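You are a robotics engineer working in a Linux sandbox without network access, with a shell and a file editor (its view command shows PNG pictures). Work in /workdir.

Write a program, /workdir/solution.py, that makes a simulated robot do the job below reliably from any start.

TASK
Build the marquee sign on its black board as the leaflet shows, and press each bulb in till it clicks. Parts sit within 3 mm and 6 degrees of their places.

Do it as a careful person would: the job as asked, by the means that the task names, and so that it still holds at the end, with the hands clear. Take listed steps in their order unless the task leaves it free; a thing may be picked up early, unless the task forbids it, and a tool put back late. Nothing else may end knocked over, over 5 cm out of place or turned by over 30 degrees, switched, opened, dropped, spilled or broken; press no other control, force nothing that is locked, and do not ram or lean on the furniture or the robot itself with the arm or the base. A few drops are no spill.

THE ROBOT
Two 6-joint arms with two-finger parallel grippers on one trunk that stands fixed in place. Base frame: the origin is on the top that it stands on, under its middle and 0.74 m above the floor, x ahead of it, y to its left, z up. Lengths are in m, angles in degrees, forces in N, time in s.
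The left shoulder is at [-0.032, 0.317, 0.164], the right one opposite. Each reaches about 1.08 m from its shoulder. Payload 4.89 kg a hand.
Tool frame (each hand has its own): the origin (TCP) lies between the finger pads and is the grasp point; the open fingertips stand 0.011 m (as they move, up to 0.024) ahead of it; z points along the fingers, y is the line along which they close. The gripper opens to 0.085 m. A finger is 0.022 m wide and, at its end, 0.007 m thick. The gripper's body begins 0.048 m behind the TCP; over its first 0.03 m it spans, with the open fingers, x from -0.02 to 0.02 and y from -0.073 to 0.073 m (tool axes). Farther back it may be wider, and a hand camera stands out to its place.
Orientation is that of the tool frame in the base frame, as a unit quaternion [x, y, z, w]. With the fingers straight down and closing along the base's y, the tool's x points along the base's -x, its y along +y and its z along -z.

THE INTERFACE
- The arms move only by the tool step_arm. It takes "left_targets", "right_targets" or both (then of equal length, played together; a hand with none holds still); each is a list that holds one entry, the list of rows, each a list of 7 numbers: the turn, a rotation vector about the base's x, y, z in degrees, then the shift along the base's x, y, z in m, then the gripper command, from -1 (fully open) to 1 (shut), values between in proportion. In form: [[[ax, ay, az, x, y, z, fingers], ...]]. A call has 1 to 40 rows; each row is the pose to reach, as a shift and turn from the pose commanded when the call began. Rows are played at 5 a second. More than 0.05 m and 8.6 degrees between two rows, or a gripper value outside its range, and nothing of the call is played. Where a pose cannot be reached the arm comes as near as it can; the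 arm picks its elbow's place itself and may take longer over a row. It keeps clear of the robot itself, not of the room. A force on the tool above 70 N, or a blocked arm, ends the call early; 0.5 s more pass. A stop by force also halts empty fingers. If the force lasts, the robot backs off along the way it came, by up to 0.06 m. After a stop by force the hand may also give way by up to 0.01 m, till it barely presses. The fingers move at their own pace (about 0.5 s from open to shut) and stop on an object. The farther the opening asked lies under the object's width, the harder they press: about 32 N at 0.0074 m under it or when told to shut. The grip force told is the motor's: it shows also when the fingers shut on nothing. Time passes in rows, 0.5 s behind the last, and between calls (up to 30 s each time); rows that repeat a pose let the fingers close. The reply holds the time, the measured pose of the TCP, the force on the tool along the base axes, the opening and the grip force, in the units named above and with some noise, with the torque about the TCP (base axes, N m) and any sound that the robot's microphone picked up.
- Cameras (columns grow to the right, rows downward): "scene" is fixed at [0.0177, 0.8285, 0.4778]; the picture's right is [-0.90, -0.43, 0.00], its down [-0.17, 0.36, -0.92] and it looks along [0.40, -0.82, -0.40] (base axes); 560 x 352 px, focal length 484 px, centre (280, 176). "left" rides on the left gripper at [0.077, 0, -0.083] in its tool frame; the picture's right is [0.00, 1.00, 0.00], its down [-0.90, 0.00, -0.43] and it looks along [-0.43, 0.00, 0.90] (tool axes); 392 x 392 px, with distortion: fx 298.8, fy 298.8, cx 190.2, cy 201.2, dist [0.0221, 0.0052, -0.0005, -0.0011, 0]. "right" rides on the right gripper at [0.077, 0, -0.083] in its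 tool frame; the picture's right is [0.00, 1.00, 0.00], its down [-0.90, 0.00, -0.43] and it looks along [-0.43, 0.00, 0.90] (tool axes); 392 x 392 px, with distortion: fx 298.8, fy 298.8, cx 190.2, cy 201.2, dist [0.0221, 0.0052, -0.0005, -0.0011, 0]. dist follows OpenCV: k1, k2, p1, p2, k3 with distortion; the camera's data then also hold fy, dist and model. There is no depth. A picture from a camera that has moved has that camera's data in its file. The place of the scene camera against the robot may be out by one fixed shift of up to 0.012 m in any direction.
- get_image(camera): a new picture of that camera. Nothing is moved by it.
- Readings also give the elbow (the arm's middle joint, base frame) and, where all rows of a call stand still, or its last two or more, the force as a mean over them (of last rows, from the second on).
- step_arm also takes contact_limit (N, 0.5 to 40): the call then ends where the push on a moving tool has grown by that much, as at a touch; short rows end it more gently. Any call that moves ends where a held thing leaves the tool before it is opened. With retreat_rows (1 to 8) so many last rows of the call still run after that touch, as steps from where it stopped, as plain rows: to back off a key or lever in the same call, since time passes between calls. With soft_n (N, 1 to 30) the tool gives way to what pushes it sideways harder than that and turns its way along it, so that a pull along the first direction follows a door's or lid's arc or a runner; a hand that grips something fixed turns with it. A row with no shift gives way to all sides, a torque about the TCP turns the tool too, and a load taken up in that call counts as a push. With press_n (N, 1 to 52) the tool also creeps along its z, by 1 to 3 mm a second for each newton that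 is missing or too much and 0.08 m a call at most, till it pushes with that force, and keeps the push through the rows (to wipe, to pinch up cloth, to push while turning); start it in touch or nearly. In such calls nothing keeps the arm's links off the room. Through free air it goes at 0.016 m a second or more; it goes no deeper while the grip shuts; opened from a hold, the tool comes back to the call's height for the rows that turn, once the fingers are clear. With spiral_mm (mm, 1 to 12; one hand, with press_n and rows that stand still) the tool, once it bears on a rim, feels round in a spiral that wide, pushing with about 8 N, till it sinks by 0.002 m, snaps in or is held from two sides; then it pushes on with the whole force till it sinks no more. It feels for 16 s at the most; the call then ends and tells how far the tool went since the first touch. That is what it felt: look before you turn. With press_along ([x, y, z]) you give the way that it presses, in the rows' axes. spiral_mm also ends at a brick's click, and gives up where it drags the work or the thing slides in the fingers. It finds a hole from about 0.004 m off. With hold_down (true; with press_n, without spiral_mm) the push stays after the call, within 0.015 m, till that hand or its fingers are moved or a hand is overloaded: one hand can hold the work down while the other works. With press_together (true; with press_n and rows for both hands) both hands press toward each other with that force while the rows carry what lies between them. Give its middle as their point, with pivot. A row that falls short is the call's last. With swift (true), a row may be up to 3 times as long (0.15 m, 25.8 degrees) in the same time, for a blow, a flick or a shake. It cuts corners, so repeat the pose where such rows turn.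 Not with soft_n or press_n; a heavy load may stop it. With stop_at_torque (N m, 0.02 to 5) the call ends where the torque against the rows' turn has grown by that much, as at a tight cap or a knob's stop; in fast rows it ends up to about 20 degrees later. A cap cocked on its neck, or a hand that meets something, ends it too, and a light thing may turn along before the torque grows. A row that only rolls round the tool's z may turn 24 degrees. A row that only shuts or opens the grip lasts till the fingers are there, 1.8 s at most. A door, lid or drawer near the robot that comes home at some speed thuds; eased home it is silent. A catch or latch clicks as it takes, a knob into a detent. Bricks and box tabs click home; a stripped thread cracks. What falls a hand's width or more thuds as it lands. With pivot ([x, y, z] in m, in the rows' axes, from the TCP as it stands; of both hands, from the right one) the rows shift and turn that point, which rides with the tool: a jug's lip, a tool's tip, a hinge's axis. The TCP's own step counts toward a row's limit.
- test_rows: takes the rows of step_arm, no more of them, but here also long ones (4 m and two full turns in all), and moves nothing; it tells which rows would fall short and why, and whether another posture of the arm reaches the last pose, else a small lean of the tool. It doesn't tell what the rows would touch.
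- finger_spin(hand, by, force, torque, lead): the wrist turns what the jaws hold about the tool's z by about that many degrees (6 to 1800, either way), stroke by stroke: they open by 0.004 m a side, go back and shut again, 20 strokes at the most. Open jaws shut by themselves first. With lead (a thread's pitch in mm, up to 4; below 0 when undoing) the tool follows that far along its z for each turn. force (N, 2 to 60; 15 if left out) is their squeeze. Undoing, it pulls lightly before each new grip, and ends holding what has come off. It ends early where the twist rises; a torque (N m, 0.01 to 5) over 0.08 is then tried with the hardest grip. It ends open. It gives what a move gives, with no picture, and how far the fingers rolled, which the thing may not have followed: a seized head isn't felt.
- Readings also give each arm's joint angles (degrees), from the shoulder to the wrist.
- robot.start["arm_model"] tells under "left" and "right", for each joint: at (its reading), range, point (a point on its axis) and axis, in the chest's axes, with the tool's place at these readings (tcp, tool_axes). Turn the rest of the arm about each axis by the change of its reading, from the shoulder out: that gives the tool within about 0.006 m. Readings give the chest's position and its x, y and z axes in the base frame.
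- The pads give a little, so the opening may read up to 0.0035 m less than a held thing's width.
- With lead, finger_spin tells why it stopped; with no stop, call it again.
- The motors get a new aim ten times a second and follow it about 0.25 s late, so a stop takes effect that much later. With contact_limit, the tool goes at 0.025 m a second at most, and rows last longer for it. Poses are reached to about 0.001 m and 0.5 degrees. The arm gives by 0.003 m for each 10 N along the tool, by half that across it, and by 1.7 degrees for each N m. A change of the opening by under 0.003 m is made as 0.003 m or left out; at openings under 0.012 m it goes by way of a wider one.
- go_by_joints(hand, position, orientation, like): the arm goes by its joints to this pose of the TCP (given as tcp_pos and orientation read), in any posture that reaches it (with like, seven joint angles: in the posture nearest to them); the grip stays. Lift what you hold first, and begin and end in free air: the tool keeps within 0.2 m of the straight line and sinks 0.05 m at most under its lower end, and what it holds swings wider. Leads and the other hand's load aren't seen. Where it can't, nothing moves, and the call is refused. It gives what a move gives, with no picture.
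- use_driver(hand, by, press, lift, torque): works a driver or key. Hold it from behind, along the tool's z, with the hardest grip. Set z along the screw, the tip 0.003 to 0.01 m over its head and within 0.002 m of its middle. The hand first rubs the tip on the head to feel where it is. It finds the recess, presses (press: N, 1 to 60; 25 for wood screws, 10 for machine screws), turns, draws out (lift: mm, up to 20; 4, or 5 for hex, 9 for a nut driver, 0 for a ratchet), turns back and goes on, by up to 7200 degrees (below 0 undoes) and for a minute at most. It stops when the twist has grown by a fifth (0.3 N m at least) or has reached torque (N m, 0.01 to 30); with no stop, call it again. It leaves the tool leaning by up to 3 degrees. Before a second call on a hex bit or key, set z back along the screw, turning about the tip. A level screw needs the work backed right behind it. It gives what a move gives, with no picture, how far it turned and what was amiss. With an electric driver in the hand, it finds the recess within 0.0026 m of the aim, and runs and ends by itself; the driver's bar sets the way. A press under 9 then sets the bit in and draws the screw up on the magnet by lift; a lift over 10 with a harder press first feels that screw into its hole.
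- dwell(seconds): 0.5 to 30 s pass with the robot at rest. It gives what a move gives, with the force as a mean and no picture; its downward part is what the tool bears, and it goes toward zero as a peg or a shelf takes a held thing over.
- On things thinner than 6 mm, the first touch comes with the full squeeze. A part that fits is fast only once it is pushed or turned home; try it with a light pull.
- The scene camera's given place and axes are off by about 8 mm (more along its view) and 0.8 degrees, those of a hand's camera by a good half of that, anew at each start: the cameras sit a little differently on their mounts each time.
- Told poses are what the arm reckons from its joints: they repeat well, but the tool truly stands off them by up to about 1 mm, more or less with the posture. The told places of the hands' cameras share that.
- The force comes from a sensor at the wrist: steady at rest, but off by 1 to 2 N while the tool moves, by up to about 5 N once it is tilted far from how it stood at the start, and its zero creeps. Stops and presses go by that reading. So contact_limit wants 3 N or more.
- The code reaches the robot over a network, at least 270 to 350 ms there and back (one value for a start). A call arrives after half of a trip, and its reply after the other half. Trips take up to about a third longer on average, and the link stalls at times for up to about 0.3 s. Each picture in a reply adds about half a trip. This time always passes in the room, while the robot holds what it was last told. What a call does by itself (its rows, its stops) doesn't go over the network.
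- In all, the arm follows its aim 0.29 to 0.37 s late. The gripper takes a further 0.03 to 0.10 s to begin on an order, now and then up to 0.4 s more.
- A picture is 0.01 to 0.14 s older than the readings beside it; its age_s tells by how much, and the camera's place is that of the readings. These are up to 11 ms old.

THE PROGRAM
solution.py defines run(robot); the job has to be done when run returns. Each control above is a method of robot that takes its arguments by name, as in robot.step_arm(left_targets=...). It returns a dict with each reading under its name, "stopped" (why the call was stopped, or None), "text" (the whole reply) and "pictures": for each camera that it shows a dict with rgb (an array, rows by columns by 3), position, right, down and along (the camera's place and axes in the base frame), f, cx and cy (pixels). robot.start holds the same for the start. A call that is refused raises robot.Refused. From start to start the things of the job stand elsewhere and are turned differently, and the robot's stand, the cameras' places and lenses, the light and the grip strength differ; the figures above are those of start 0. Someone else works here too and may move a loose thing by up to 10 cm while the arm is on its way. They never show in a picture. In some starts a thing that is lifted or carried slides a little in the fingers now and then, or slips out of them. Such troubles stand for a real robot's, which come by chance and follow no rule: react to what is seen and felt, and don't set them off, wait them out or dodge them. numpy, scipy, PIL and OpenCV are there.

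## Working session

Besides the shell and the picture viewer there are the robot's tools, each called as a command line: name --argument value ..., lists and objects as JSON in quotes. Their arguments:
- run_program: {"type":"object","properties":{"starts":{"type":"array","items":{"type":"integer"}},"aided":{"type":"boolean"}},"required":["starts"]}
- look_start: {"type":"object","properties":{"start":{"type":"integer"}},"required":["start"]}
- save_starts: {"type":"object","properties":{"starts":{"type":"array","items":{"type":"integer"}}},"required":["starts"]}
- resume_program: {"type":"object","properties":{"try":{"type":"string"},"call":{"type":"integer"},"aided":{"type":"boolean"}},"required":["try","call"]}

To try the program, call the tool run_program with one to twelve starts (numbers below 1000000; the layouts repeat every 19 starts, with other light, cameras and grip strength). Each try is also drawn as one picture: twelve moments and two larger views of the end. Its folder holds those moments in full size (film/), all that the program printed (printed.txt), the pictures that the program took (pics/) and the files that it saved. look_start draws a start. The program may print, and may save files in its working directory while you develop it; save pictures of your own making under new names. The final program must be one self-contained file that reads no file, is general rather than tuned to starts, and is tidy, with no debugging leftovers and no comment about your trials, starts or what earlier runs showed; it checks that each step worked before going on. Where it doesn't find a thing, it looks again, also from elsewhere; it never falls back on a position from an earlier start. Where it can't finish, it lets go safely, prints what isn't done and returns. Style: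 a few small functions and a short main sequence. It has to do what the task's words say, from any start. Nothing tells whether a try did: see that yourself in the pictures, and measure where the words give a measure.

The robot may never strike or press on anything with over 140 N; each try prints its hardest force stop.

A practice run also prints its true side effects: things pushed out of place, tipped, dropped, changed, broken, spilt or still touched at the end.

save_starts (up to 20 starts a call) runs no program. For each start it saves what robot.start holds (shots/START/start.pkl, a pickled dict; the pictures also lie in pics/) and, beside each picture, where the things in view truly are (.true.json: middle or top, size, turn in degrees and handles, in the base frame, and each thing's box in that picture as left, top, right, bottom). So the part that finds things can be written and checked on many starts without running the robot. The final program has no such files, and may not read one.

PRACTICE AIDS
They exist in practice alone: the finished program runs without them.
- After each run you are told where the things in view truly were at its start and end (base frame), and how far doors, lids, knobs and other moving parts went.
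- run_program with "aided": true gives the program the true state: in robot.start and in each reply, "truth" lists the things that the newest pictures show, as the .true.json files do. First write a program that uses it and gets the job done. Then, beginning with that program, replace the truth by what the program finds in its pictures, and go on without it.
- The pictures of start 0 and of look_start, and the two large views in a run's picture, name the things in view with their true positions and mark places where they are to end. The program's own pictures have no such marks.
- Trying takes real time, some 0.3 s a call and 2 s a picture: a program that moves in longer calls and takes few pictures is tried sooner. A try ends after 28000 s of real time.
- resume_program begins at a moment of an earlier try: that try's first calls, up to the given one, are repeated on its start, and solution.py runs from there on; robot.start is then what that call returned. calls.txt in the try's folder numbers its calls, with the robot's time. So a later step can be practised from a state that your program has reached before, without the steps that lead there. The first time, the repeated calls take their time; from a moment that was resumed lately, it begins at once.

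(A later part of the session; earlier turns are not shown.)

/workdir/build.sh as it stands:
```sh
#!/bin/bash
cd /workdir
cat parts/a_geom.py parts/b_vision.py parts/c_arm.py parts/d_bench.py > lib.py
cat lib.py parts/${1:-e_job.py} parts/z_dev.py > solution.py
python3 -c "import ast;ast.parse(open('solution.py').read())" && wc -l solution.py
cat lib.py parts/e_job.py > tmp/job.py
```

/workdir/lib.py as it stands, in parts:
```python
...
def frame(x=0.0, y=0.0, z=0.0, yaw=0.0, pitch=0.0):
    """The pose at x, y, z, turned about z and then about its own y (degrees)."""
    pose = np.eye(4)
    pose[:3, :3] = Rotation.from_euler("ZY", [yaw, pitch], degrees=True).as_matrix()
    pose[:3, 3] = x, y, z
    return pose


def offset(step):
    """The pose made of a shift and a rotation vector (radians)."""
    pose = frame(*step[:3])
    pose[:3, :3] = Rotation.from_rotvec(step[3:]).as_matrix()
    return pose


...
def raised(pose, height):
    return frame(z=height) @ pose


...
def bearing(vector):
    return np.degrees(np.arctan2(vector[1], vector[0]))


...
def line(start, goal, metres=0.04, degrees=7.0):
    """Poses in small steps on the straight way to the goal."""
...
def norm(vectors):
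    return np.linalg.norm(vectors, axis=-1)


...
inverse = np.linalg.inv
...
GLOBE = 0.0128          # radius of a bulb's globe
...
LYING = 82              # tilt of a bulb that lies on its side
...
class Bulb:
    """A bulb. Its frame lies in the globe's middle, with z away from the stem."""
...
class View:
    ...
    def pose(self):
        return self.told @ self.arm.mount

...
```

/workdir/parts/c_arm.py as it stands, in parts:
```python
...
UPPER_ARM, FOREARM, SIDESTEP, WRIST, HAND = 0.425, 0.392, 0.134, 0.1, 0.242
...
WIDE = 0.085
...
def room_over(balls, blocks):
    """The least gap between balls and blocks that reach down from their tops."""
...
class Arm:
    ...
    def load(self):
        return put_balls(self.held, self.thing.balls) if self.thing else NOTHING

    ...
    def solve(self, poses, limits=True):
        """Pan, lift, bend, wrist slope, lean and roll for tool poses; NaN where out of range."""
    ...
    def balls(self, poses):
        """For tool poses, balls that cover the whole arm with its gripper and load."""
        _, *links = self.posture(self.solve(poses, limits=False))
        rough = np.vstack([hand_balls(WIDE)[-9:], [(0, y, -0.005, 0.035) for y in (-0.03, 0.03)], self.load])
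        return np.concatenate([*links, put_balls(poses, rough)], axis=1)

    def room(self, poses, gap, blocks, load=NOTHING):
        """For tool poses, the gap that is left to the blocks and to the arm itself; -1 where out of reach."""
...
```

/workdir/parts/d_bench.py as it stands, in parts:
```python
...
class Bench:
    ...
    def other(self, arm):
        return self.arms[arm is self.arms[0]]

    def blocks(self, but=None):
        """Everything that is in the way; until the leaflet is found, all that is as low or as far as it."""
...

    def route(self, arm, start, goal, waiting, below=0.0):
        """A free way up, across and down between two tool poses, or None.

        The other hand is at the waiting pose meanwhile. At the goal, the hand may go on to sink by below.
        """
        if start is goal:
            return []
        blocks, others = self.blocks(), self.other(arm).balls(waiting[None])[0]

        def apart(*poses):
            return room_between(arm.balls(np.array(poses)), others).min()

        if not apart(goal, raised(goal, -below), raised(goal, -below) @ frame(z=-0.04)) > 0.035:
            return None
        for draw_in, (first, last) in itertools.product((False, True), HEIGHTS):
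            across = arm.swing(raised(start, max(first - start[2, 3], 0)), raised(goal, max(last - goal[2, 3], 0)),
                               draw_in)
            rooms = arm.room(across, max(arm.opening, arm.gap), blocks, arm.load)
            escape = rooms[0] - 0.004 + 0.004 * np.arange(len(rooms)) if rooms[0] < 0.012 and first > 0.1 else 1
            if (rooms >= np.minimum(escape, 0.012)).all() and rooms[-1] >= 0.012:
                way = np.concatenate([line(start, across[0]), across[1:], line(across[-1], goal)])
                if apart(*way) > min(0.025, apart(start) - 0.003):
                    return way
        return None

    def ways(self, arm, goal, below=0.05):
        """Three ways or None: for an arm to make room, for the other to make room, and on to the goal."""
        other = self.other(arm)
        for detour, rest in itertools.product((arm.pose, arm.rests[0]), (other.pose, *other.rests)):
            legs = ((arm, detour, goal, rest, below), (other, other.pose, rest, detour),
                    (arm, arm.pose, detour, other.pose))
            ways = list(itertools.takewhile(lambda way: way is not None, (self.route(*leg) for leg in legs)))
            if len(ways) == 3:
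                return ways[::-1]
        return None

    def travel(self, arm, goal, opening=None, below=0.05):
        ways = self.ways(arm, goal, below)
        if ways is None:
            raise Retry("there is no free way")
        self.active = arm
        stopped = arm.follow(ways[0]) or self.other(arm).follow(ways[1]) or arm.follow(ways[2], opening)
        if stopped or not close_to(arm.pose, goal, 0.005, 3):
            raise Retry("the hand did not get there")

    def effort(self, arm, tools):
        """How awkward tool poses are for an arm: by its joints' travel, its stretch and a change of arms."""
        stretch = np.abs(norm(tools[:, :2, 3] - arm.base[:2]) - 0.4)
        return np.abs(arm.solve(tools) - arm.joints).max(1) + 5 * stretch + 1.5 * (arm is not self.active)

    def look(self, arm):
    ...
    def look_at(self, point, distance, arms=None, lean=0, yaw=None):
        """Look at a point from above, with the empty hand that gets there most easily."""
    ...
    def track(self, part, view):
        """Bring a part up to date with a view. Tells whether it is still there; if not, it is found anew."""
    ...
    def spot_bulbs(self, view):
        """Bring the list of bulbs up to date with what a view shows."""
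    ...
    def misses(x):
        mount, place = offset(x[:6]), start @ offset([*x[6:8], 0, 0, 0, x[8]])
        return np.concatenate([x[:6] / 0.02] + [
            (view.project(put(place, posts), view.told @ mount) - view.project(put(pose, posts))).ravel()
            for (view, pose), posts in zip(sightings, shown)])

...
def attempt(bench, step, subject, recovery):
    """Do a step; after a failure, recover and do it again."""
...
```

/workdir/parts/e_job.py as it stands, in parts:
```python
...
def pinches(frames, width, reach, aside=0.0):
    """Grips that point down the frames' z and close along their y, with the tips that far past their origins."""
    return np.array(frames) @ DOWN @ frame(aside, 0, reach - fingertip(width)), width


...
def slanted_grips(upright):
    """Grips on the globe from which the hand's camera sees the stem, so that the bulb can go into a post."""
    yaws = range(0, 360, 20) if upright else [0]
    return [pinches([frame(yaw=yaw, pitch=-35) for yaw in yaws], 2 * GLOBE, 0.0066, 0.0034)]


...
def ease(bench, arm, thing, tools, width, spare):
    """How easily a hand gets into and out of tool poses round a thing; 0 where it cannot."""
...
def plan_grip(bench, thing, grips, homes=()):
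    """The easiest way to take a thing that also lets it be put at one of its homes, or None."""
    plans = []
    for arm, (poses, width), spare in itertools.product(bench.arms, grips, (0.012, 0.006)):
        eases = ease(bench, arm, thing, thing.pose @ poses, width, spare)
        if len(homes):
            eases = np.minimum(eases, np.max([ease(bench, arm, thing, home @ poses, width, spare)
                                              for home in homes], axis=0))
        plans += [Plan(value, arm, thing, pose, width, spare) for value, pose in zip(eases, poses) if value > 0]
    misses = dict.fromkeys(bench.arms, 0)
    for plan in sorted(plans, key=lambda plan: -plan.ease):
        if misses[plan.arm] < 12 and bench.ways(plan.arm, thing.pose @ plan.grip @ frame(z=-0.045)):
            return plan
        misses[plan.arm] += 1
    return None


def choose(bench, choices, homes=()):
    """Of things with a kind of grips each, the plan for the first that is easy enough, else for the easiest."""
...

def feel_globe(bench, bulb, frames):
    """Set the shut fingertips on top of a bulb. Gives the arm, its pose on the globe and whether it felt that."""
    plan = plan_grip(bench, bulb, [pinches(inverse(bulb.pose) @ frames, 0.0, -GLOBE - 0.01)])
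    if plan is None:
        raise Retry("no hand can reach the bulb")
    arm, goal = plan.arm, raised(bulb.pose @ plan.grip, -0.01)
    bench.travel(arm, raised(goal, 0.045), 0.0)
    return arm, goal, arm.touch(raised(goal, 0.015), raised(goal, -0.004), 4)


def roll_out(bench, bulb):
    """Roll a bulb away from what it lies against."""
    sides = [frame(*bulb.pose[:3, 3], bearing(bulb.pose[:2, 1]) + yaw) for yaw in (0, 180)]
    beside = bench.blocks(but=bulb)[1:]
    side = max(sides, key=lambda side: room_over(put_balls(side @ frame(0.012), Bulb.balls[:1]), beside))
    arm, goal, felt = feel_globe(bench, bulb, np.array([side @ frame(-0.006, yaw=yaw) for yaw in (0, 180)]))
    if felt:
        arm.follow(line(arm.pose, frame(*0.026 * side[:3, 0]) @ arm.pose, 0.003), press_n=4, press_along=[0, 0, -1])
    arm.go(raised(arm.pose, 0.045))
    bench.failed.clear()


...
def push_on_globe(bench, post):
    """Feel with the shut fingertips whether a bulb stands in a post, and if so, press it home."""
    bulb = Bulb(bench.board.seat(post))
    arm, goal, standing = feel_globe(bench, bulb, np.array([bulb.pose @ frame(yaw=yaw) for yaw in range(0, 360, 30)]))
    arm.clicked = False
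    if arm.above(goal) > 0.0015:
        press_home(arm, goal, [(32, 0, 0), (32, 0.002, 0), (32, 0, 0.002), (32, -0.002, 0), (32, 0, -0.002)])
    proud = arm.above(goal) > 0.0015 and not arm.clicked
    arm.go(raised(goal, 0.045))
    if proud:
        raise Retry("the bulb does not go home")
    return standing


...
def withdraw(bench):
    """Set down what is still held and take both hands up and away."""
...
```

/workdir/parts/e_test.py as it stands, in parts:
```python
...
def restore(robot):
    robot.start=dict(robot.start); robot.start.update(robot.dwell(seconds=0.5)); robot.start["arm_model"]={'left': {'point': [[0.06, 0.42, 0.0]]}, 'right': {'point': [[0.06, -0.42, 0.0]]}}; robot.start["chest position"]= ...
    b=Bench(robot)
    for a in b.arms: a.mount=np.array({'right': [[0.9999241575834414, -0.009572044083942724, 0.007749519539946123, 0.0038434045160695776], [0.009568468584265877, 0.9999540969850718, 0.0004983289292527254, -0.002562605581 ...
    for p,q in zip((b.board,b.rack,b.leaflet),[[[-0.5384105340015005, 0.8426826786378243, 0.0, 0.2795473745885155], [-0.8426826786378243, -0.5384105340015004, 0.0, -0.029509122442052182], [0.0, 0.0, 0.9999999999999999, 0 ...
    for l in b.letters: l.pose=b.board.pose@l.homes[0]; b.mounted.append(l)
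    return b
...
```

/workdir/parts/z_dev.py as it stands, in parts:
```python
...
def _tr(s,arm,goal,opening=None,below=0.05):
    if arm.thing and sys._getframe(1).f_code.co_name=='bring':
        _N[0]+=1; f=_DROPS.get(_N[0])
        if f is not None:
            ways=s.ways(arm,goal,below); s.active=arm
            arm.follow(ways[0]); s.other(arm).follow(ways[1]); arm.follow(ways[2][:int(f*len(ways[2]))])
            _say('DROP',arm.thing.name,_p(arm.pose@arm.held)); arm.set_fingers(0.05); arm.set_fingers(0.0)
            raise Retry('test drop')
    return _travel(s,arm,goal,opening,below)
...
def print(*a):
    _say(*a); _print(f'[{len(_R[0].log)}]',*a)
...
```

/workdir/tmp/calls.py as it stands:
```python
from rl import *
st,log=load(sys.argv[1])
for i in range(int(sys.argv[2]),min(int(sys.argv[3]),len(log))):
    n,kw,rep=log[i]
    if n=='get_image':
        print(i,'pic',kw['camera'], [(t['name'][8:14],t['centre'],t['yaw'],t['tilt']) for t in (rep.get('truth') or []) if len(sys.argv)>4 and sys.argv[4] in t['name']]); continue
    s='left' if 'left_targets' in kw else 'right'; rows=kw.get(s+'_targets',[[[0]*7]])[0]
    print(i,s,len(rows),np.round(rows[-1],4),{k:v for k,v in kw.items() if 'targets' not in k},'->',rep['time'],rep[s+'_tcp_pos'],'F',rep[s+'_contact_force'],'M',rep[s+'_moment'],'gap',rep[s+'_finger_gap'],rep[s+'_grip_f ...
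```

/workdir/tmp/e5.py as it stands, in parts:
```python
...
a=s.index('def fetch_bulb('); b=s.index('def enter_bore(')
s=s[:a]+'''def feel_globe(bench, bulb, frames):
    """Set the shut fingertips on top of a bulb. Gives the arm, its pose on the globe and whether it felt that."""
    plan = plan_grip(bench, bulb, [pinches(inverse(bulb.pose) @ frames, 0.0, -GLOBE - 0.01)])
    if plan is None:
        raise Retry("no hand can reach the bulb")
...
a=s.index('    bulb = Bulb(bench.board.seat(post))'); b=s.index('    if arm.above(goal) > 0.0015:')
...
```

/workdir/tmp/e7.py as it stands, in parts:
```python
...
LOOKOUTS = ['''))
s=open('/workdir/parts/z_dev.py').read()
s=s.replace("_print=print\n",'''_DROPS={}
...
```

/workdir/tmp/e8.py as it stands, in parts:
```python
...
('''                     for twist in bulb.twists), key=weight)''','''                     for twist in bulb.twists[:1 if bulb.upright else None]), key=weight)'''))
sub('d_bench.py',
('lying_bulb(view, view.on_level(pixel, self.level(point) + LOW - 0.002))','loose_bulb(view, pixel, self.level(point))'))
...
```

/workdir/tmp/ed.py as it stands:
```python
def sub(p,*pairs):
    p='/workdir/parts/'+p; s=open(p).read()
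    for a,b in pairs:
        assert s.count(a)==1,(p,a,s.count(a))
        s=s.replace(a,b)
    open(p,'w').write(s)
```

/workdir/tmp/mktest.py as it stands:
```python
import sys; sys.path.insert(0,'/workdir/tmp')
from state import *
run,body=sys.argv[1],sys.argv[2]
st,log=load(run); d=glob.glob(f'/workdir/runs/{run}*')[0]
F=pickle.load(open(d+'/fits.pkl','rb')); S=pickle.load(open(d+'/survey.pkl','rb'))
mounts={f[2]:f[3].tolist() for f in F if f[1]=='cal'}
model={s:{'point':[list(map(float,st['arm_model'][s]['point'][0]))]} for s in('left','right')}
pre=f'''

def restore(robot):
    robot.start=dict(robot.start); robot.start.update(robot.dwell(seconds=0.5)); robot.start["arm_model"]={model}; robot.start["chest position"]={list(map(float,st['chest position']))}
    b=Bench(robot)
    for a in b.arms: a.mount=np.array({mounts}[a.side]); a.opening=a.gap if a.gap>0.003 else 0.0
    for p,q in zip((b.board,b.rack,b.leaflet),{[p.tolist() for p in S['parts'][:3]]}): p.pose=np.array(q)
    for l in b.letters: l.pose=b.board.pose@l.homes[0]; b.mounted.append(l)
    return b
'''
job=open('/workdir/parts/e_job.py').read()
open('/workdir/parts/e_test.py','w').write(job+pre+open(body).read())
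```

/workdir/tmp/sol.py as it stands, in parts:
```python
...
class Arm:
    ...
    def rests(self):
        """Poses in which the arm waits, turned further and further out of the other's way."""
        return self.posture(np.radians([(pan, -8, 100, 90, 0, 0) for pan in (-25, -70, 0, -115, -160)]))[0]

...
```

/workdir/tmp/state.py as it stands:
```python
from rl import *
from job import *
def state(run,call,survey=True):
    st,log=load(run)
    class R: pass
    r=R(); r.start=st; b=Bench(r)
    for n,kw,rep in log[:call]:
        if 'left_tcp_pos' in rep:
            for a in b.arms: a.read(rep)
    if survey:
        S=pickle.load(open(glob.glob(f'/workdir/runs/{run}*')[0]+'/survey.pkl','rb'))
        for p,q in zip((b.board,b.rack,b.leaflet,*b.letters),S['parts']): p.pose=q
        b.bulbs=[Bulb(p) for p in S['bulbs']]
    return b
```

```bash
cd /workdir/tmp && cat > e1.py <<'E'
from ed import sub
sub('e_job.py',
('''def feel_globe(bench, bulb, frames):
    """Set the shut fingertips on top of a bulb. Gives the arm, its pose on the globe and whether it felt that."""
    plan = plan_grip(bench, bulb, [pinches(inverse(bulb.pose) @ frames, 0.0, -GLOBE - 0.01)])
''','''def feel_globe(bench, bulb, *kinds):
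    """Set the shut fingertips on top of a bulb. Gives the arm, its pose on the globe and whether it felt that."""
    plan = choose(bench, [(bulb, [pinches(inverse(bulb.pose) @ raised(np.array(tips), GLOBE + 0.01), 0.0, 0.0)])
                          for tips in kinds])
'''),
('''    arm, goal, felt = feel_globe(bench, bulb, np.array([side @ frame(-0.006, yaw=yaw) for yaw in (0, 180)]))
''','''    flat = [side @ frame(-0.006, yaw=yaw) for yaw in (0, 180)]
    on_edge = [tip @ offset([0, 0.006 * way, 0.003, 0.45 * way, 0, 0]) for tip in flat for way in (-1, 1)]
    arm, goal, felt = feel_globe(bench, bulb, flat, on_edge)
'''),
('''feel_globe(bench, bulb, np.array([bulb.pose @ frame(yaw=yaw) for yaw in range(0, 360, 30)]))''','''feel_globe(bench, bulb, [bulb.pose @ frame(yaw=yaw) for yaw in range(0, 360, 30)])'''))
E
python3 e1.py && cat > body.py <<'E'
def run(robot):
    b=restore(robot); b.board.filled=set(range(11)); b.active=b.arms[1]
    v=b.look_at(np.array([0.252,-0.44,0.012]),0.22); b.track(b.rack,v); b.spot_bulbs(v)
    u=b.bulbs[0]; print(u.pose[:3,3],bearing(u.pose[:2,2]))
    global feel_globe
    f=feel_globe
    feel_globe=lambda b,u,*k: f(b,u,*k[-1:])
    e=Bench.effort; Bench.effort=lambda s,a,t: e(s,a,t)+(30 if a.side=='left' else 0)
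    roll_out(b,u); feel_globe=f; Bench.effort=e
    v=b.look_at(np.array([0.252,-0.44,0.012]),0.22); b.spot_bulbs(v)
    u=b.bulbs[0]; print(u.pose[:3,3],bearing(u.pose[:2,2]))
    attempt(b,set_bulb,11,recover); withdraw(b)
E
cd .. && ./build.sh && cd tmp && python3 mktest.py 021_start128 body.py && cd .. && ./build.sh e_test.py
```

```text
1413 solution.py
1434 solution.py
```

resume_program --try "021_start128" --call 336

```text
start 128: the program ran to its end; ended at 1183 s after 77 calls; force stops 0; side effects: none; picture: runs/022_start128/film.png
truly, at the start (base frame, m): marquee board middle [0.25, -0.045, 0.019], turned -8.0 degrees; marquee letter middle [0.379, 0.19, 0.021], turned -95.0 degrees; marquee letter middle [0.142, 0.236, 0.018], turned -86.0 degrees; globe bulb middle [0.264, -0.334, 0.027], turned -90.0 degrees; globe bulb middle [0.26, -0.443, 0.011], turned -106.0 degrees; globe bulb middle [0.322, -0.334, 0.027], turned -90.0 degrees; globe bulb middle [0.322, -0.392, 0.027], turned -90.0 degrees; globe bulb middle [0.213, -0.213, 0.011], turned 155.0 degrees; globe bulb middle [0.38, -0.334, 0.027], turned -90.0 degrees; globe bulb middle [0.38, -0.392, 0.027], turned -90.0 degrees; globe bulb middle [0.221, -0.277, 0.011], turned -7.0 degrees; globe bulb middle [0.438, -0.334, 0.027], turned -90.0 degrees; globe bulb middle [0.438, -0.392, 0.027], turned -90.0 degrees; marquee leaflet middle [0.606, -0.051, 0.133], turned -84.0 degrees; marquee fittings board middle [0.35, -0.335, 0.009], turned -90.0 degrees
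truly, at the end (base frame, m): marquee board middle [0.25, -0.045, 0.019], turned -8.0 degrees; marquee letter middle [0.142, -0.029, 0.026], turned -8.0 degrees; marquee letter middle [0.251, -0.045, 0.026], turned -8.0 degrees; marquee letter middle [0.36, -0.061, 0.026], turned 172.0 degrees; globe bulb middle [0.326, -0.056, 0.046], turned 62.0 degrees; globe bulb middle [0.115, 0.022, 0.046], turned -70.0 degrees; globe bulb middle [0.393, -0.066, 0.046], turned 174.0 degrees; globe bulb middle [0.366, -0.013, 0.046], turned 142.0 degrees; globe bulb middle [0.243, -0.093, 0.046], turned -59.0 degrees; globe bulb middle [0.284, -0.05, 0.046], turned -174.0 degrees; globe bulb middle [0.257, 0.003, 0.046], turned -59.0 degrees; globe bulb middle [0.102, -0.071, 0.046], turned -22.0 degrees; globe bulb middle [0.352, -0.109, 0.046], turned 111.0 degrees; globe bulb middle [0.179, -0.007, 0.046], turned -60.0 degrees; marquee fittings board middle [0.35, -0.335, 0.009], turned -90.0 degrees; marquee parts board middle [0.308, 0.259, 0.006], turned -95.0 degrees
[3] [ 0.2518 -0.4405  0.0121] 164.09645728121706
[9] [ 0.2515 -0.4553  0.0121] -175.4404702734179
cpu 17 calls 77 pics 16
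```

```bash
cd /workdir && cut -c1-170 runs/022_start128/trace.txt | head -50
```

```text
[3]    track rack share 1.00 n 74 moved [-1.4  1.  -0. ] [-0.  -0.   0.1]
[3] [ 0.2518 -0.4405  0.0121] 164.09645728121706
[3] roll_out [ 0.2518 -0.4405  0.0121] [164.1  82.   -0. ]
[9] [ 0.2515 -0.4553  0.0121] -175.4404702734179
[9] set_bulb 11
[11]    track rack share 0.95 n 55 moved [-0.2  0.5 -0. ] [ 0.  0. -0.]
[11] take bulb left ease 0.0039 w 0.0250 sp 0.012 at [ 0.2516 -0.4551  0.0121] [-175.5   82.    -0. ] known 1
[19]    take bulb share 0.66 n 70 moved [ 0.1  0.3 -0.6] [-0.1  2.6 -0.6]
[22] lay_down left
[24] let_go [ 0.2914 -0.3049  0.0281] [179.   82.1  -1.1] gap 0.0248
[28]    track rack share 1.00 n 139 moved [ 1.  -0.4 -0.4] [ 0.   0.  -0.7]
[28] take bulb left ease 0.0053 w 0.0250 sp 0.012 at [ 0.2919 -0.3033  0.0301] [179.9  82.    0. ] known 1
[30]    take bulb share 0.66 n 70 moved [-0.1 -0.1 -0.4] [0.3 2.9 0.2]
[33] lay_down left
[35] let_go [ 0.3509 -0.3048  0.0289] [179.2  82.3  -0.5] gap 0.0248
[39]    track rack share 1.00 n 190 moved [-0.2  0.2 -0.3] [ 0.  0. -0.]
[39] take bulb left ease 0.0053 w 0.0250 sp 0.012 at [ 0.3515 -0.3034  0.0301] [179.5  82.    0. ] known 1
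[41]    take bulb share 0.66 n 70 moved [ 0.1 -0.2 -0.2] [0.  0.2 0.3]
[44] lay_down left
[46] let_go [ 0.4087 -0.3049  0.0297] [179.5  81.8  -0.3] gap 0.0248
[50]    track rack share 1.00 n 141 moved [ 0.2  0.2 -0.1] [0. 0. 0.]
[50] take bulb left ease 0.0046 w 0.0256 sp 0.012 at [ 0.4089 -0.3045  0.0301] [180.  82.   0.] known 1
[52]    take bulb share 0.89 n 73 moved [ 0.2 -0.   0.1] [ 0.  -0.1  0. ]
[57]    look_past bulb share 0.85 n 53 moved [-0.2 -0.3 -0.8] [-0.5  0.3 -0. ]
[57]    look_past board share 0.99 n 180 moved [ 0.6 -0.5  0.1] [0.  0.1 0.1]
[59]    look_past bulb share 0.72 n 56 moved [-0.7  0.6  0.3] [1.6 5.2 0.4]
[59]    look_past board share 0.96 n 146 moved [-0.   0.   0.2] [-0.   0.1  0. ]
[61]    look_past bulb share 0.67 n 55 moved [-0.2 -0.2  0. ] [-0.1  0.1  0. ]
[61]    look_past board share 0.95 n 154 moved [ 0.1 -0.   0.4] [ 0.   0.1 -0.1]
[63]    press 12  from 11.5 to 11.5 lateral [ 0.5 -0.4] gap 0.0252 clicked False
[66]    look_past bulb share 0.72 n 54 moved [ 0.3 -0.  -0.1] [ 1.1 -0.4 -0. ]
[66]    look_past board share 0.99 n 176 moved [-0.1  0.2  0.2] [0.1 0.1 0. ]
[68]    look_past bulb share 0.73 n 54 moved [-0.3  0.1  0. ] [-0.3  0.2 -0. ]
[68]    look_past board share 0.95 n 151 moved [ 0.  -0.2  0.3] [0.  0.1 0. ]
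[70]    press 12  from 8.9 to 4.9 lateral [-2.3  0.8] gap 0.0252 clicked False
[71]    stop:  | heard snap
[71]    press 19  from 4.9 to -0.7 lateral [ 0.1 -0.2] gap 0.0252 clicked True
[71] let_go [ 0.3927 -0.0659  0.0543] [156.7  -0.2   0.2] gap 0.0252
```

```bash
cd /workdir && ./build.sh && cd tmp && cat > t6.py <<'E'
from state import *
b=state('021_start128',337); b.board.filled=set(range(11)); b.mounted=list(b.letters)
for l in b.letters: l.pose=b.board.pose@l.homes[0]
b.arms[1].pose=b.arms[1].rests[-1]; b.arms[1].joints=b.arms[1].solve(b.arms[1].pose[None])[0]
(g,w),=slanted_grips(False)
for x in (0.292,0.351,0.409):
  for yaw in (180,150,210,90,270):
    u=Bulb(frame(x,-0.3033,0.03,yaw,LYING)); b.bulbs=[u]; out=[]
    for a in b.arms:
        T=u.pose@g; e=ease(b,a,u,T,w,0.012)[0]
        col=room_over(a.balls(T),[(frame(*b.other(a).base),0,0,0.064)])[0]
        out.append((a.side,round(e,4),round(col,3),bool(e>0 and b.ways(a,T[0]@frame(z=-0.045)))))
    print(x,yaw,out)
E
python3 t6.py
```

```text
1413 solution.py
0.292 180 [('left', np.float64(0.0044), np.float64(0.026), False), ('right', np.float64(0.0), np.float64(nan), False)]
0.292 150 [('left', np.float64(0.0043), np.float64(0.095), True), ('right', np.float64(0.0), np.float64(0.521), False)]
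0.292 210 [('left', np.float64(0.0), np.float64(-0.023), False), ('right', np.float64(0.0), np.float64(nan), False)]
0.292 90 [('left', np.float64(0.0043), np.float64(0.141), True), ('right', np.float64(0.0), np.float64(0.467), False)]
0.292 270 [('left', np.float64(0.0), np.float64(nan), False), ('right', np.float64(0.0), np.float64(0.615), False)]
0.351 180 [('left', np.float64(0.0044), np.float64(0.051), False), ('right', np.float64(0.0), np.float64(nan), False)]
0.351 150 [('left', np.float64(0.0043), np.float64(0.142), True), ('right', np.float64(0.0), np.float64(0.529), False)]
0.351 210 [('left', np.float64(0.0), np.float64(0.024), False), ('right', np.float64(0.0), np.float64(nan), False)]
0.351 90 [('left', np.float64(0.0043), np.float64(0.193), True), ('right', np.float64(0.0), np.float64(0.493), False)]
0.351 270 [('left', np.float64(0.0), np.float64(nan), False), ('right', np.float64(0.0044), np.float64(0.6), True)]
0.409 180 [('left', np.float64(0.0044), np.float64(0.09), True), ('right', np.float64(0.0), np.float64(0.557), False)]
0.409 150 [('left', np.float64(0.0043), np.float64(0.178), True), ('right', np.float64(0.0036), np.float64(0.542), True)]
0.409 210 [('left', np.float64(0.0), np.float64(0.078), False), ('right', np.float64(0.0), np.float64(0.597), False)]
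0.409 90 [('left', np.float64(0.0043), np.float64(0.246), True), ('right', np.float64(0.0), np.float64(0.523), False)]
0.409 270 [('left', np.float64(0.0), np.float64(nan), False), ('right', np.float64(0.0044), np.float64(0.588), True)]
```

```bash
cd /workdir/tmp && cat > e1.py <<'E'
from ed import sub
sub('d_bench.py',
('''        """How awkward tool poses are for an arm: by its joints' travel, its stretch and a change of arms."""
        stretch = np.abs(norm(tools[:, :2, 3] - arm.base[:2]) - 0.4)
        return np.abs(arm.solve(tools) - arm.joints).max(1) + 5 * stretch + 1.5 * (arm is not self.active)
''','''        """How awkward tool poses are for an arm: by travel, stretch, nearness to the other and a change of arms."""
        travel = np.abs(arm.solve(tools) - arm.joints).max(1)
        stretch = np.abs(norm(tools[:, :2, 3] - arm.base[:2]) - 0.4)
        nearness = np.maximum(0.22 - norm((tools @ frame(z=-HAND))[:, :2, 3] - self.other(arm).base[:2]), 0)
        return travel + 5 * stretch + 100 * nearness + 1.5 * (arm is not self.active)
'''))
E
python3 e1.py; awk -F'[][]' '$2>=352 && $2<=378' ../runs/021_start123/trace.txt | cut -c1-150; python3 calls.py 021_start123 362 390 | cut -c1-210
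```

```text
[352] let_go [ 0.2944 -0.1543  0.0296] [-60.8  81.7  -0.9] gap 0.0422
[356]    track rack share 1.00 n 134 moved [-0.5 -2.3 -0.1] [ 0.   0.  -0.2]
[356] take bulb left ease 0.0045 w 0.0256 sp 0.012 at [ 0.2952 -0.1558  0.0303] [-59.4  82.    0. ] known 2
[358]    take bulb share 0.91 n 73 moved [-0.1  0.2  0.1] [ 0.  0. -0.]
[363]    look_past bulb share 0.93 n 56 moved [ 0.5  0.5 -1.9] [0.6 0.3 0. ]
[363]    look_past board share 0.78 n 139 moved [0.1 0.3 0.2] [ 0.   0.  -0.3]
[365]    look_past bulb share 0.78 n 56 moved [0.1 0.3 0.2] [-0.2 -0.1 -0. ]
[365]    look_past board share 0.79 n 121 moved [ 0.   0.3 -0. ] [-0.1  0.  -0. ]
[367]    press 12  from 9.8 to 5.1 lateral [0.3 0.2] gap 0.0252 clicked False
[368]    stop:  | heard snap
[368]    press 19  from 5.1 to -0.7 lateral [ 0.  -0.2] gap 0.0252 clicked True
[368] let_go [0.3891 0.1075 0.0544] [27.8 -0.5 -0.1] gap 0.0252
[370] set_bulb 11
[372]    track rack share 0.99 n 69 moved [0.9 0.5 0. ] [ 0.  0. -0.]
[372] take bulb left ease 0.0054 w 0.0430 sp 0.012 at [ 0.2174 -0.0942  0.012 ] [71.5 82.  -0. ] known 1
[374]    take bulb share 0.91 n 70 moved [ 0.1 -0.3 -0.1] [ 0.1  0.  -0.4]
[377] lay_down left
362 pic left []
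363 left 12 [-0.4544 -0.0675 -0.0573 -0.0005 -0.0009 -0.0297  1.    ] {'contact_limit': 6} -> 1037.3 [0.3774, 0.1014, 0.0878] F [0.9, 0.2, 3.2] M [-0.16, 0.38, 0.03] gap 0.0252 43.8  
364 pic left []
365 left 7 [ 0.0193  0.0945 -0.0399  0.0002  0.0001 -0.015   1.    ] {'contact_limit': 4} -> 1039.8 [0.3778, 0.1018, 0.0786] F [0.5, 1.0, 3.1] M [-0.15, 0.3, -0.03] gap 0.0252 44.1 stopped in row 6 (left hand):
366 left 9 [0. 0. 0. 0. 0. 0. 1.] {'press_n': 12, 'press_along': [0, 0, -1]} -> 1042.5 [0.3779, 0.1017, 0.0739] F [-0.2, 1.5, 10.8] M [-0.09, 0.29, -0.01] gap 0.0252 44.2  
367 left 9 [-0.1478  0.3134 -0.0845 -0.0003 -0.0002  0.      1.    ] {'press_n': 19, 'press_along': [0, 0, -1]} -> 1045.3 [0.3776, 0.1013, 0.0681] F [1.8, 3.5, 17.7] M [0.03, 0.14, 0.02] gap 0.0252 43.6  snap
368 left 4 [0.     0.     0.     0.     0.     0.     0.1718] {} -> 1047.6 [0.3776, 0.1014, 0.0681] F [0.1, 0.1, 3.0] M [-0.11, 0.26, 0.01] gap 0.0355 0.1  
369 left 2 [ 0.      0.      0.     -0.018  -0.0093  0.0285  0.1718] {} -> 1048.9 [0.3596, 0.0924, 0.0905] F [0.6, 0.2, 2.1] M [-0.09, 0.26, 0.0] gap 0.0355 0.0  
370 left 16 [-49.9001  36.5587  46.617   -0.1365  -0.1538   0.0335  -1.    ] {} -> 1054.6 [0.2231, -0.0615, 0.1248] F [-0.6, 1.6, -1.0] M [-0.25, -0.06, -0.01] gap 0.0851 0.1  
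371 pic left []
372 left 18 [ 15.9687 -23.5162 -90.632   -0.0153  -0.0393  -0.054   -0.2941] {} -> 1061.3 [0.2076, -0.1007, 0.0706] F [0.6, 0.6, 1.0] M [-0.09, 0.09, -0.03] gap 0.0551 0.2  
373 pic left []
374 left 18 [ 0.2064  0.1363 -0.4662  0.0002 -0.0003 -0.0449 -0.2941] {'contact_limit': 5} -> 1066.3 [0.2079, -0.1016, 0.0257] F [-0.3, -0.2, 0.9] M [0.02, -0.04, -0.02] gap 0.0551 0.1  
375 left 4 [0. 0. 0. 0. 0. 0. 1.] {} -> 1068.2 [0.2079, -0.1015, 0.0257] F [0.2, 0.5, 0.7] M [-0.06, 0.05, -0.04] gap 0.0429 43.7  
376 left 2 [0.   0.   0.   0.   0.   0.03 1.  ] {} -> 1069.6 [0.2077, -0.1017, 0.0557] F [0.3, 0.1, 0.7] M [-0.04, 0.06, -0.02] gap 0.0429 44.1  
377 left 6 [ -0.0829  -0.0271 -11.1301   0.0759  -0.0588   0.0411   1.    ] {} -> 1072.9 [0.2841, -0.1597, 0.0966] F [0.1, 0.2, 0.3] M [-0.06, 0.02, -0.04] gap 0.0429 43.7  
378 left 20 [ 0.2038 -0.3148 -0.1982 -0.0005 -0.0008 -0.0558  1.    ] {'contact_limit': 4} -> 1077.7 [0.2833, -0.161, 0.0433] F [-0.1, -0.1, 1.6] M [0.01, -0.01, -0.04] gap 0.0429 43.8 stopped in row 20 (left h
379 left 4 [ 0.      0.      0.      0.      0.      0.     -0.2447] {} -> 1079.6 [0.2833, -0.161, 0.0433] F [-0.3, 0.0, 1.0] M [0.02, -0.04, -0.04] gap 0.0529 0.1  
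380 left 2 [ 0.      0.      0.     -0.0001  0.      0.035  -0.2447] {} -> 1080.9 [0.2835, -0.161, 0.0784] F [0.2, 0.1, 0.2] M [-0.03, 0.03, -0.03] gap 0.0529 0.1  
381 left 9 [ 5.5073 25.3468 23.8116  0.0444  0.005   0.063  -1.    ] {} -> 1084.0 [0.3278, -0.1554, 0.1416] F [-0.1, -0.7, 0.3] M [0.08, -0.04, -0.08] gap 0.0847 0.1  
382 pic left []
383 left 13 [-10.8863  19.3247  57.9226  -0.0121   0.0347  -0.0668   0.1153] {} -> 1089.4 [0.3155, -0.1207, 0.0746] F [-1.6, 0.5, -1.2] M [-0.15, -0.07, 0.07] gap 0.0381 0.1  
384 pic left []
385 left 18 [-0.1393  0.1621 -0.1373 -0.017  -0.0282 -0.0305  0.1153] {'contact_limit': 5} -> 1094.6 [0.2984, -0.1493, 0.044] F [-2.0, 0.8, -0.9] M [-0.14, -0.13, 0.14] gap 0.0381 0.0  
386 left 4 [0. 0. 0. 0. 0. 0. 1.] {} -> 1096.5 [0.2984, -0.1493, 0.044] F [-1.9, 0.8, -0.6] M [-0.11, -0.14, 0.12] gap 0.0252 43.8  
387 left 2 [0.   0.   0.   0.   0.   0.03 1.  ] {} -> 1097.8 [0.2987, -0.1493, 0.0742] F [-1.9, 0.4, -1.2] M [-0.11, -0.1, 0.09] gap 0.0252 44.0  
388 left 21 [86.6373  8.2418 60.4657  0.121   0.3022  0.0423  1.    ] {} -> 1103.1 [0.4192, 0.1529, 0.1159] F [-0.1, -1.8, 2.5] M [0.06, -0.17, -0.14] gap 0.0252 43.6  
389 pic left []
```

```bash
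cd /workdir && ./build.sh && cd tmp && cat > t7.py <<'E'
"""least model room along the rows of each free move, with the opening that was asked"""
from state import *
def rows_of(b,kw):
    s='left' if 'left_targets' in kw else 'right'; a=b.arms[s=='right']; R=np.array(kw[s+'_targets'][0])
    P=[]
    for r in R:
        p=offset([0,0,0,*np.radians(r[:3])])@a.pose; p[:3,3]=a.pose[:3,3]+r[3:6]; P.append(p)
    return a,np.array(P),(1-R[-1,6])/2*WIDE
run=sys.argv[1]; st,log=load(run)
for c in map(int,sys.argv[3:]):
    b=state(run,c); b.mounted=list(b.letters); b.bulbs=[]; b.board.filled=set(range(int(sys.argv[2])))
    for l in b.letters: l.pose=b.board.pose@l.homes[0]
    a,P,op=rows_of(b,log[c][1]); P=np.concatenate([line(p,q,0.012,3) for p,q in zip([a.pose,*P],P)])
    for g in (a.gap,(a.gap+op)/2,op): print(c,round(g,3),(a.room(P,g,b.blocks())*1e3).round()[:26])
E
python3 t7.py 021_start123 11 370 383 385 388
```

```text
1415 solution.py
370 0.035 [17. 18. 18. 20. 23. 21. 19. 18. 17. 17. 16. 16. 17. 18. 18. 19. 21. 25. 30. 35. 40. 46. 49. 53. 56. 60.]
370 0.06 [13. 15. 17. 19. 21. 23. 21. 16. 11.  7.  4.  4.  5.  5.  6.  8. 12. 17. 23. 30. 37. 42. 46. 49. 53. 57.]
370 0.085 [13. 15. 15. 14. 14. 16. 18. 15.  8.  1. -4. -4. -3. -1. -1.  2.  8. 14. 21. 28. 35. 38. 42. 47. 52. 56.]
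383 0.085 [109. 104.  99.  95.  90.  86.  82.  78.  74.  70.  67.  64.  60.  58.  55.  52.  50.  48.  46.  44.  43.  42.  41.  40.  40.  40.]
383 0.061 [102.  98.  93.  88.  84.  80.  76.  72.  68.  65.  61.  58.  55.  52.  49.  47.  45.  43.  41.  39.  38.  36.  36.  35.  34.  35.]
383 0.038 [98. 94. 89. 85. 81. 76. 72. 69. 65. 62. 58. 55. 52. 49. 47. 44. 42. 40. 38. 37. 35. 34. 33. 33. 32. 32.]
385 0.038 [31. 29. 27. 24. 23. 21. 19. 18. 16. 14. 13. 11.  9.  8.  6.  4.  3.  3.]
385 0.038 [31. 29. 27. 24. 23. 21. 19. 18. 16. 14. 13. 11.  9.  8.  6.  4.  3.  3.]
385 0.038 [31. 29. 27. 24. 23. 21. 19. 18. 16. 14. 13. 11.  9.  8.  6.  4.  3.  3.]
388 0.025 [ 41.  51.  60.  70.  79.  89.  98. 108. 104. 100.  96.  93.  90.  87.  84.  81.  78.  75.  73.  70.  68.  67.  66.  66.  66.  67.]
388 0.013 [ 41.  51.  60.  70.  79.  89.  98. 108. 104. 100.  97.  93.  90.  87.  84.  82.  79.  77.  74.  72.  70.  68.  67.  67.  68.  69.]
388 0.0 [ 41.  51.  60.  70.  79.  89.  98. 108. 104. 101.  97.  94.  91.  88.  86.  83.  81.  78.  76.  74.  72.  70.  70.  70.  71.  71.]
```

```bash
cd /workdir/tmp && cat > e1.py <<'E'
from ed import sub
sub('d_bench.py',
('''    def route(self, arm, start, goal, waiting, below=0.0):
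        """A free way up, across and down between two tool poses, or None.

        The other hand is at the waiting pose meanwhile. At the goal, the hand may go on to sink by below.
        """
''','''    def route(self, arm, start, goal, waiting, opening=None, below=0.0):
        """A free way up, across and down between two tool poses, or None.

        Meanwhile the other hand is at the waiting pose, and the fingers may go to a new opening.
        At the goal, the hand may go on to sink by below.
        """
'''),
('''        if not apart(goal, raised(goal, -below), raised(goal, -below) @ frame(z=-0.04)) > 0.035:
''','''        def free(poses, gap, rising):
            rooms = arm.room(poses, gap, blocks, arm.load)
            escape = rooms[0] - 0.004 + 0.004 * np.arange(len(rooms)) if rising else 1
            return (rooms >= np.minimum(escape, 0.012)).all() and rooms[-1] >= 0.012

        if not apart(goal, raised(goal, -below), raised(goal, -below) @ frame(z=-0.04)) > 0.035:
'''),
('''            rooms = arm.room(across, max(arm.opening, arm.gap), blocks, arm.load)
            escape = rooms[0] - 0.004 + 0.004 * np.arange(len(rooms)) if rooms[0] < 0.012 and first > 0.1 else 1
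            if (rooms >= np.minimum(escape, 0.012)).all() and rooms[-1] >= 0.012:
''','''            if all(free(across, gap, first > 0.1) for gap in (arm.gap, opening) if gap is not None):
'''),
('''    def ways(self, arm, goal, below=0.05):''','''    def ways(self, arm, goal, opening=None, below=0.05):'''),
('''((arm, detour, goal, rest, below), (other''','''((arm, detour, goal, rest, opening, below), (other'''),
('''        ways = self.ways(arm, goal, below)
''','''        ways = self.ways(arm, goal, opening, below)
'''))
sub('e_job.py',
('''        if misses[plan.arm] < 12 and bench.ways(plan.arm, thing.pose @ plan.grip @ frame(z=-0.045)):
''','''        hover = thing.pose @ plan.grip @ frame(z=-0.045)
        if misses[plan.arm] < 12 and bench.ways(plan.arm, hover, plan.width + plan.spare):
'''))
sub('z_dev.py',('s.ways(arm,goal,below)','s.ways(arm,goal,opening,below)'))
E
python3 e1.py; sed -n '/def route/,/def ways/p' ../parts/d_bench.py
```

```text
    def route(self, arm, start, goal, waiting, opening=None, below=0.0):
        """A free way up, across and down between two tool poses, or None.

        Meanwhile the other hand is at the waiting pose, and the fingers may go to a new opening.
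        At the goal, the hand may go on to sink by below.
        """
        if start is goal:
            return []
        blocks, others = self.blocks(), self.other(arm).balls(waiting[None])[0]

        def apart(*poses):
            return room_between(arm.balls(np.array(poses)), others).min()

        def free(poses, gap, rising):
            rooms = arm.room(poses, gap, blocks, arm.load)
            escape = rooms[0] - 0.004 + 0.004 * np.arange(len(rooms)) if rising else 1
            return (rooms >= np.minimum(escape, 0.012)).all() and rooms[-1] >= 0.012

        if not apart(goal, raised(goal, -below), raised(goal, -below) @ frame(z=-0.04)) > 0.035:
            return None
        for draw_in, (first, last) in itertools.product((False, True), HEIGHTS):
            across = arm.swing(raised(start, max(first - start[2, 3], 0)), raised(goal, max(last - goal[2, 3], 0)),
                               draw_in)
            if all(free(across, gap, first > 0.1) for gap in (arm.gap, opening) if gap is not None):
                way = np.concatenate([line(start, across[0]), across[1:], line(across[-1], goal)])
                if apart(*way) > min(0.025, apart(start) - 0.003):
                    return way
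        return None

    def ways(self, arm, goal, opening=None, below=0.05):
```

```bash
cd /workdir/tmp && cat > e1.py <<'E'
from ed import sub
sub('d_bench.py',
('''            rooms = arm.room(poses, gap, blocks, arm.load)
            escape = rooms[0] - 0.004 + 0.004 * np.arange(len(rooms)) if rising else 1
''','''            """A way that begins in a tight place, or just out of range, only has to open out."""
            rooms = arm.room(poses, gap, blocks, arm.load)
            rooms = rooms[np.argmax(rooms[:3] > -1):]
            escape = max(rooms[0], -0.03) - 0.004 + 0.004 * np.arange(len(rooms)) if rising else 1
'''))
E
python3 e1.py; cd .. && ./build.sh
```

```text
1422 solution.py
```

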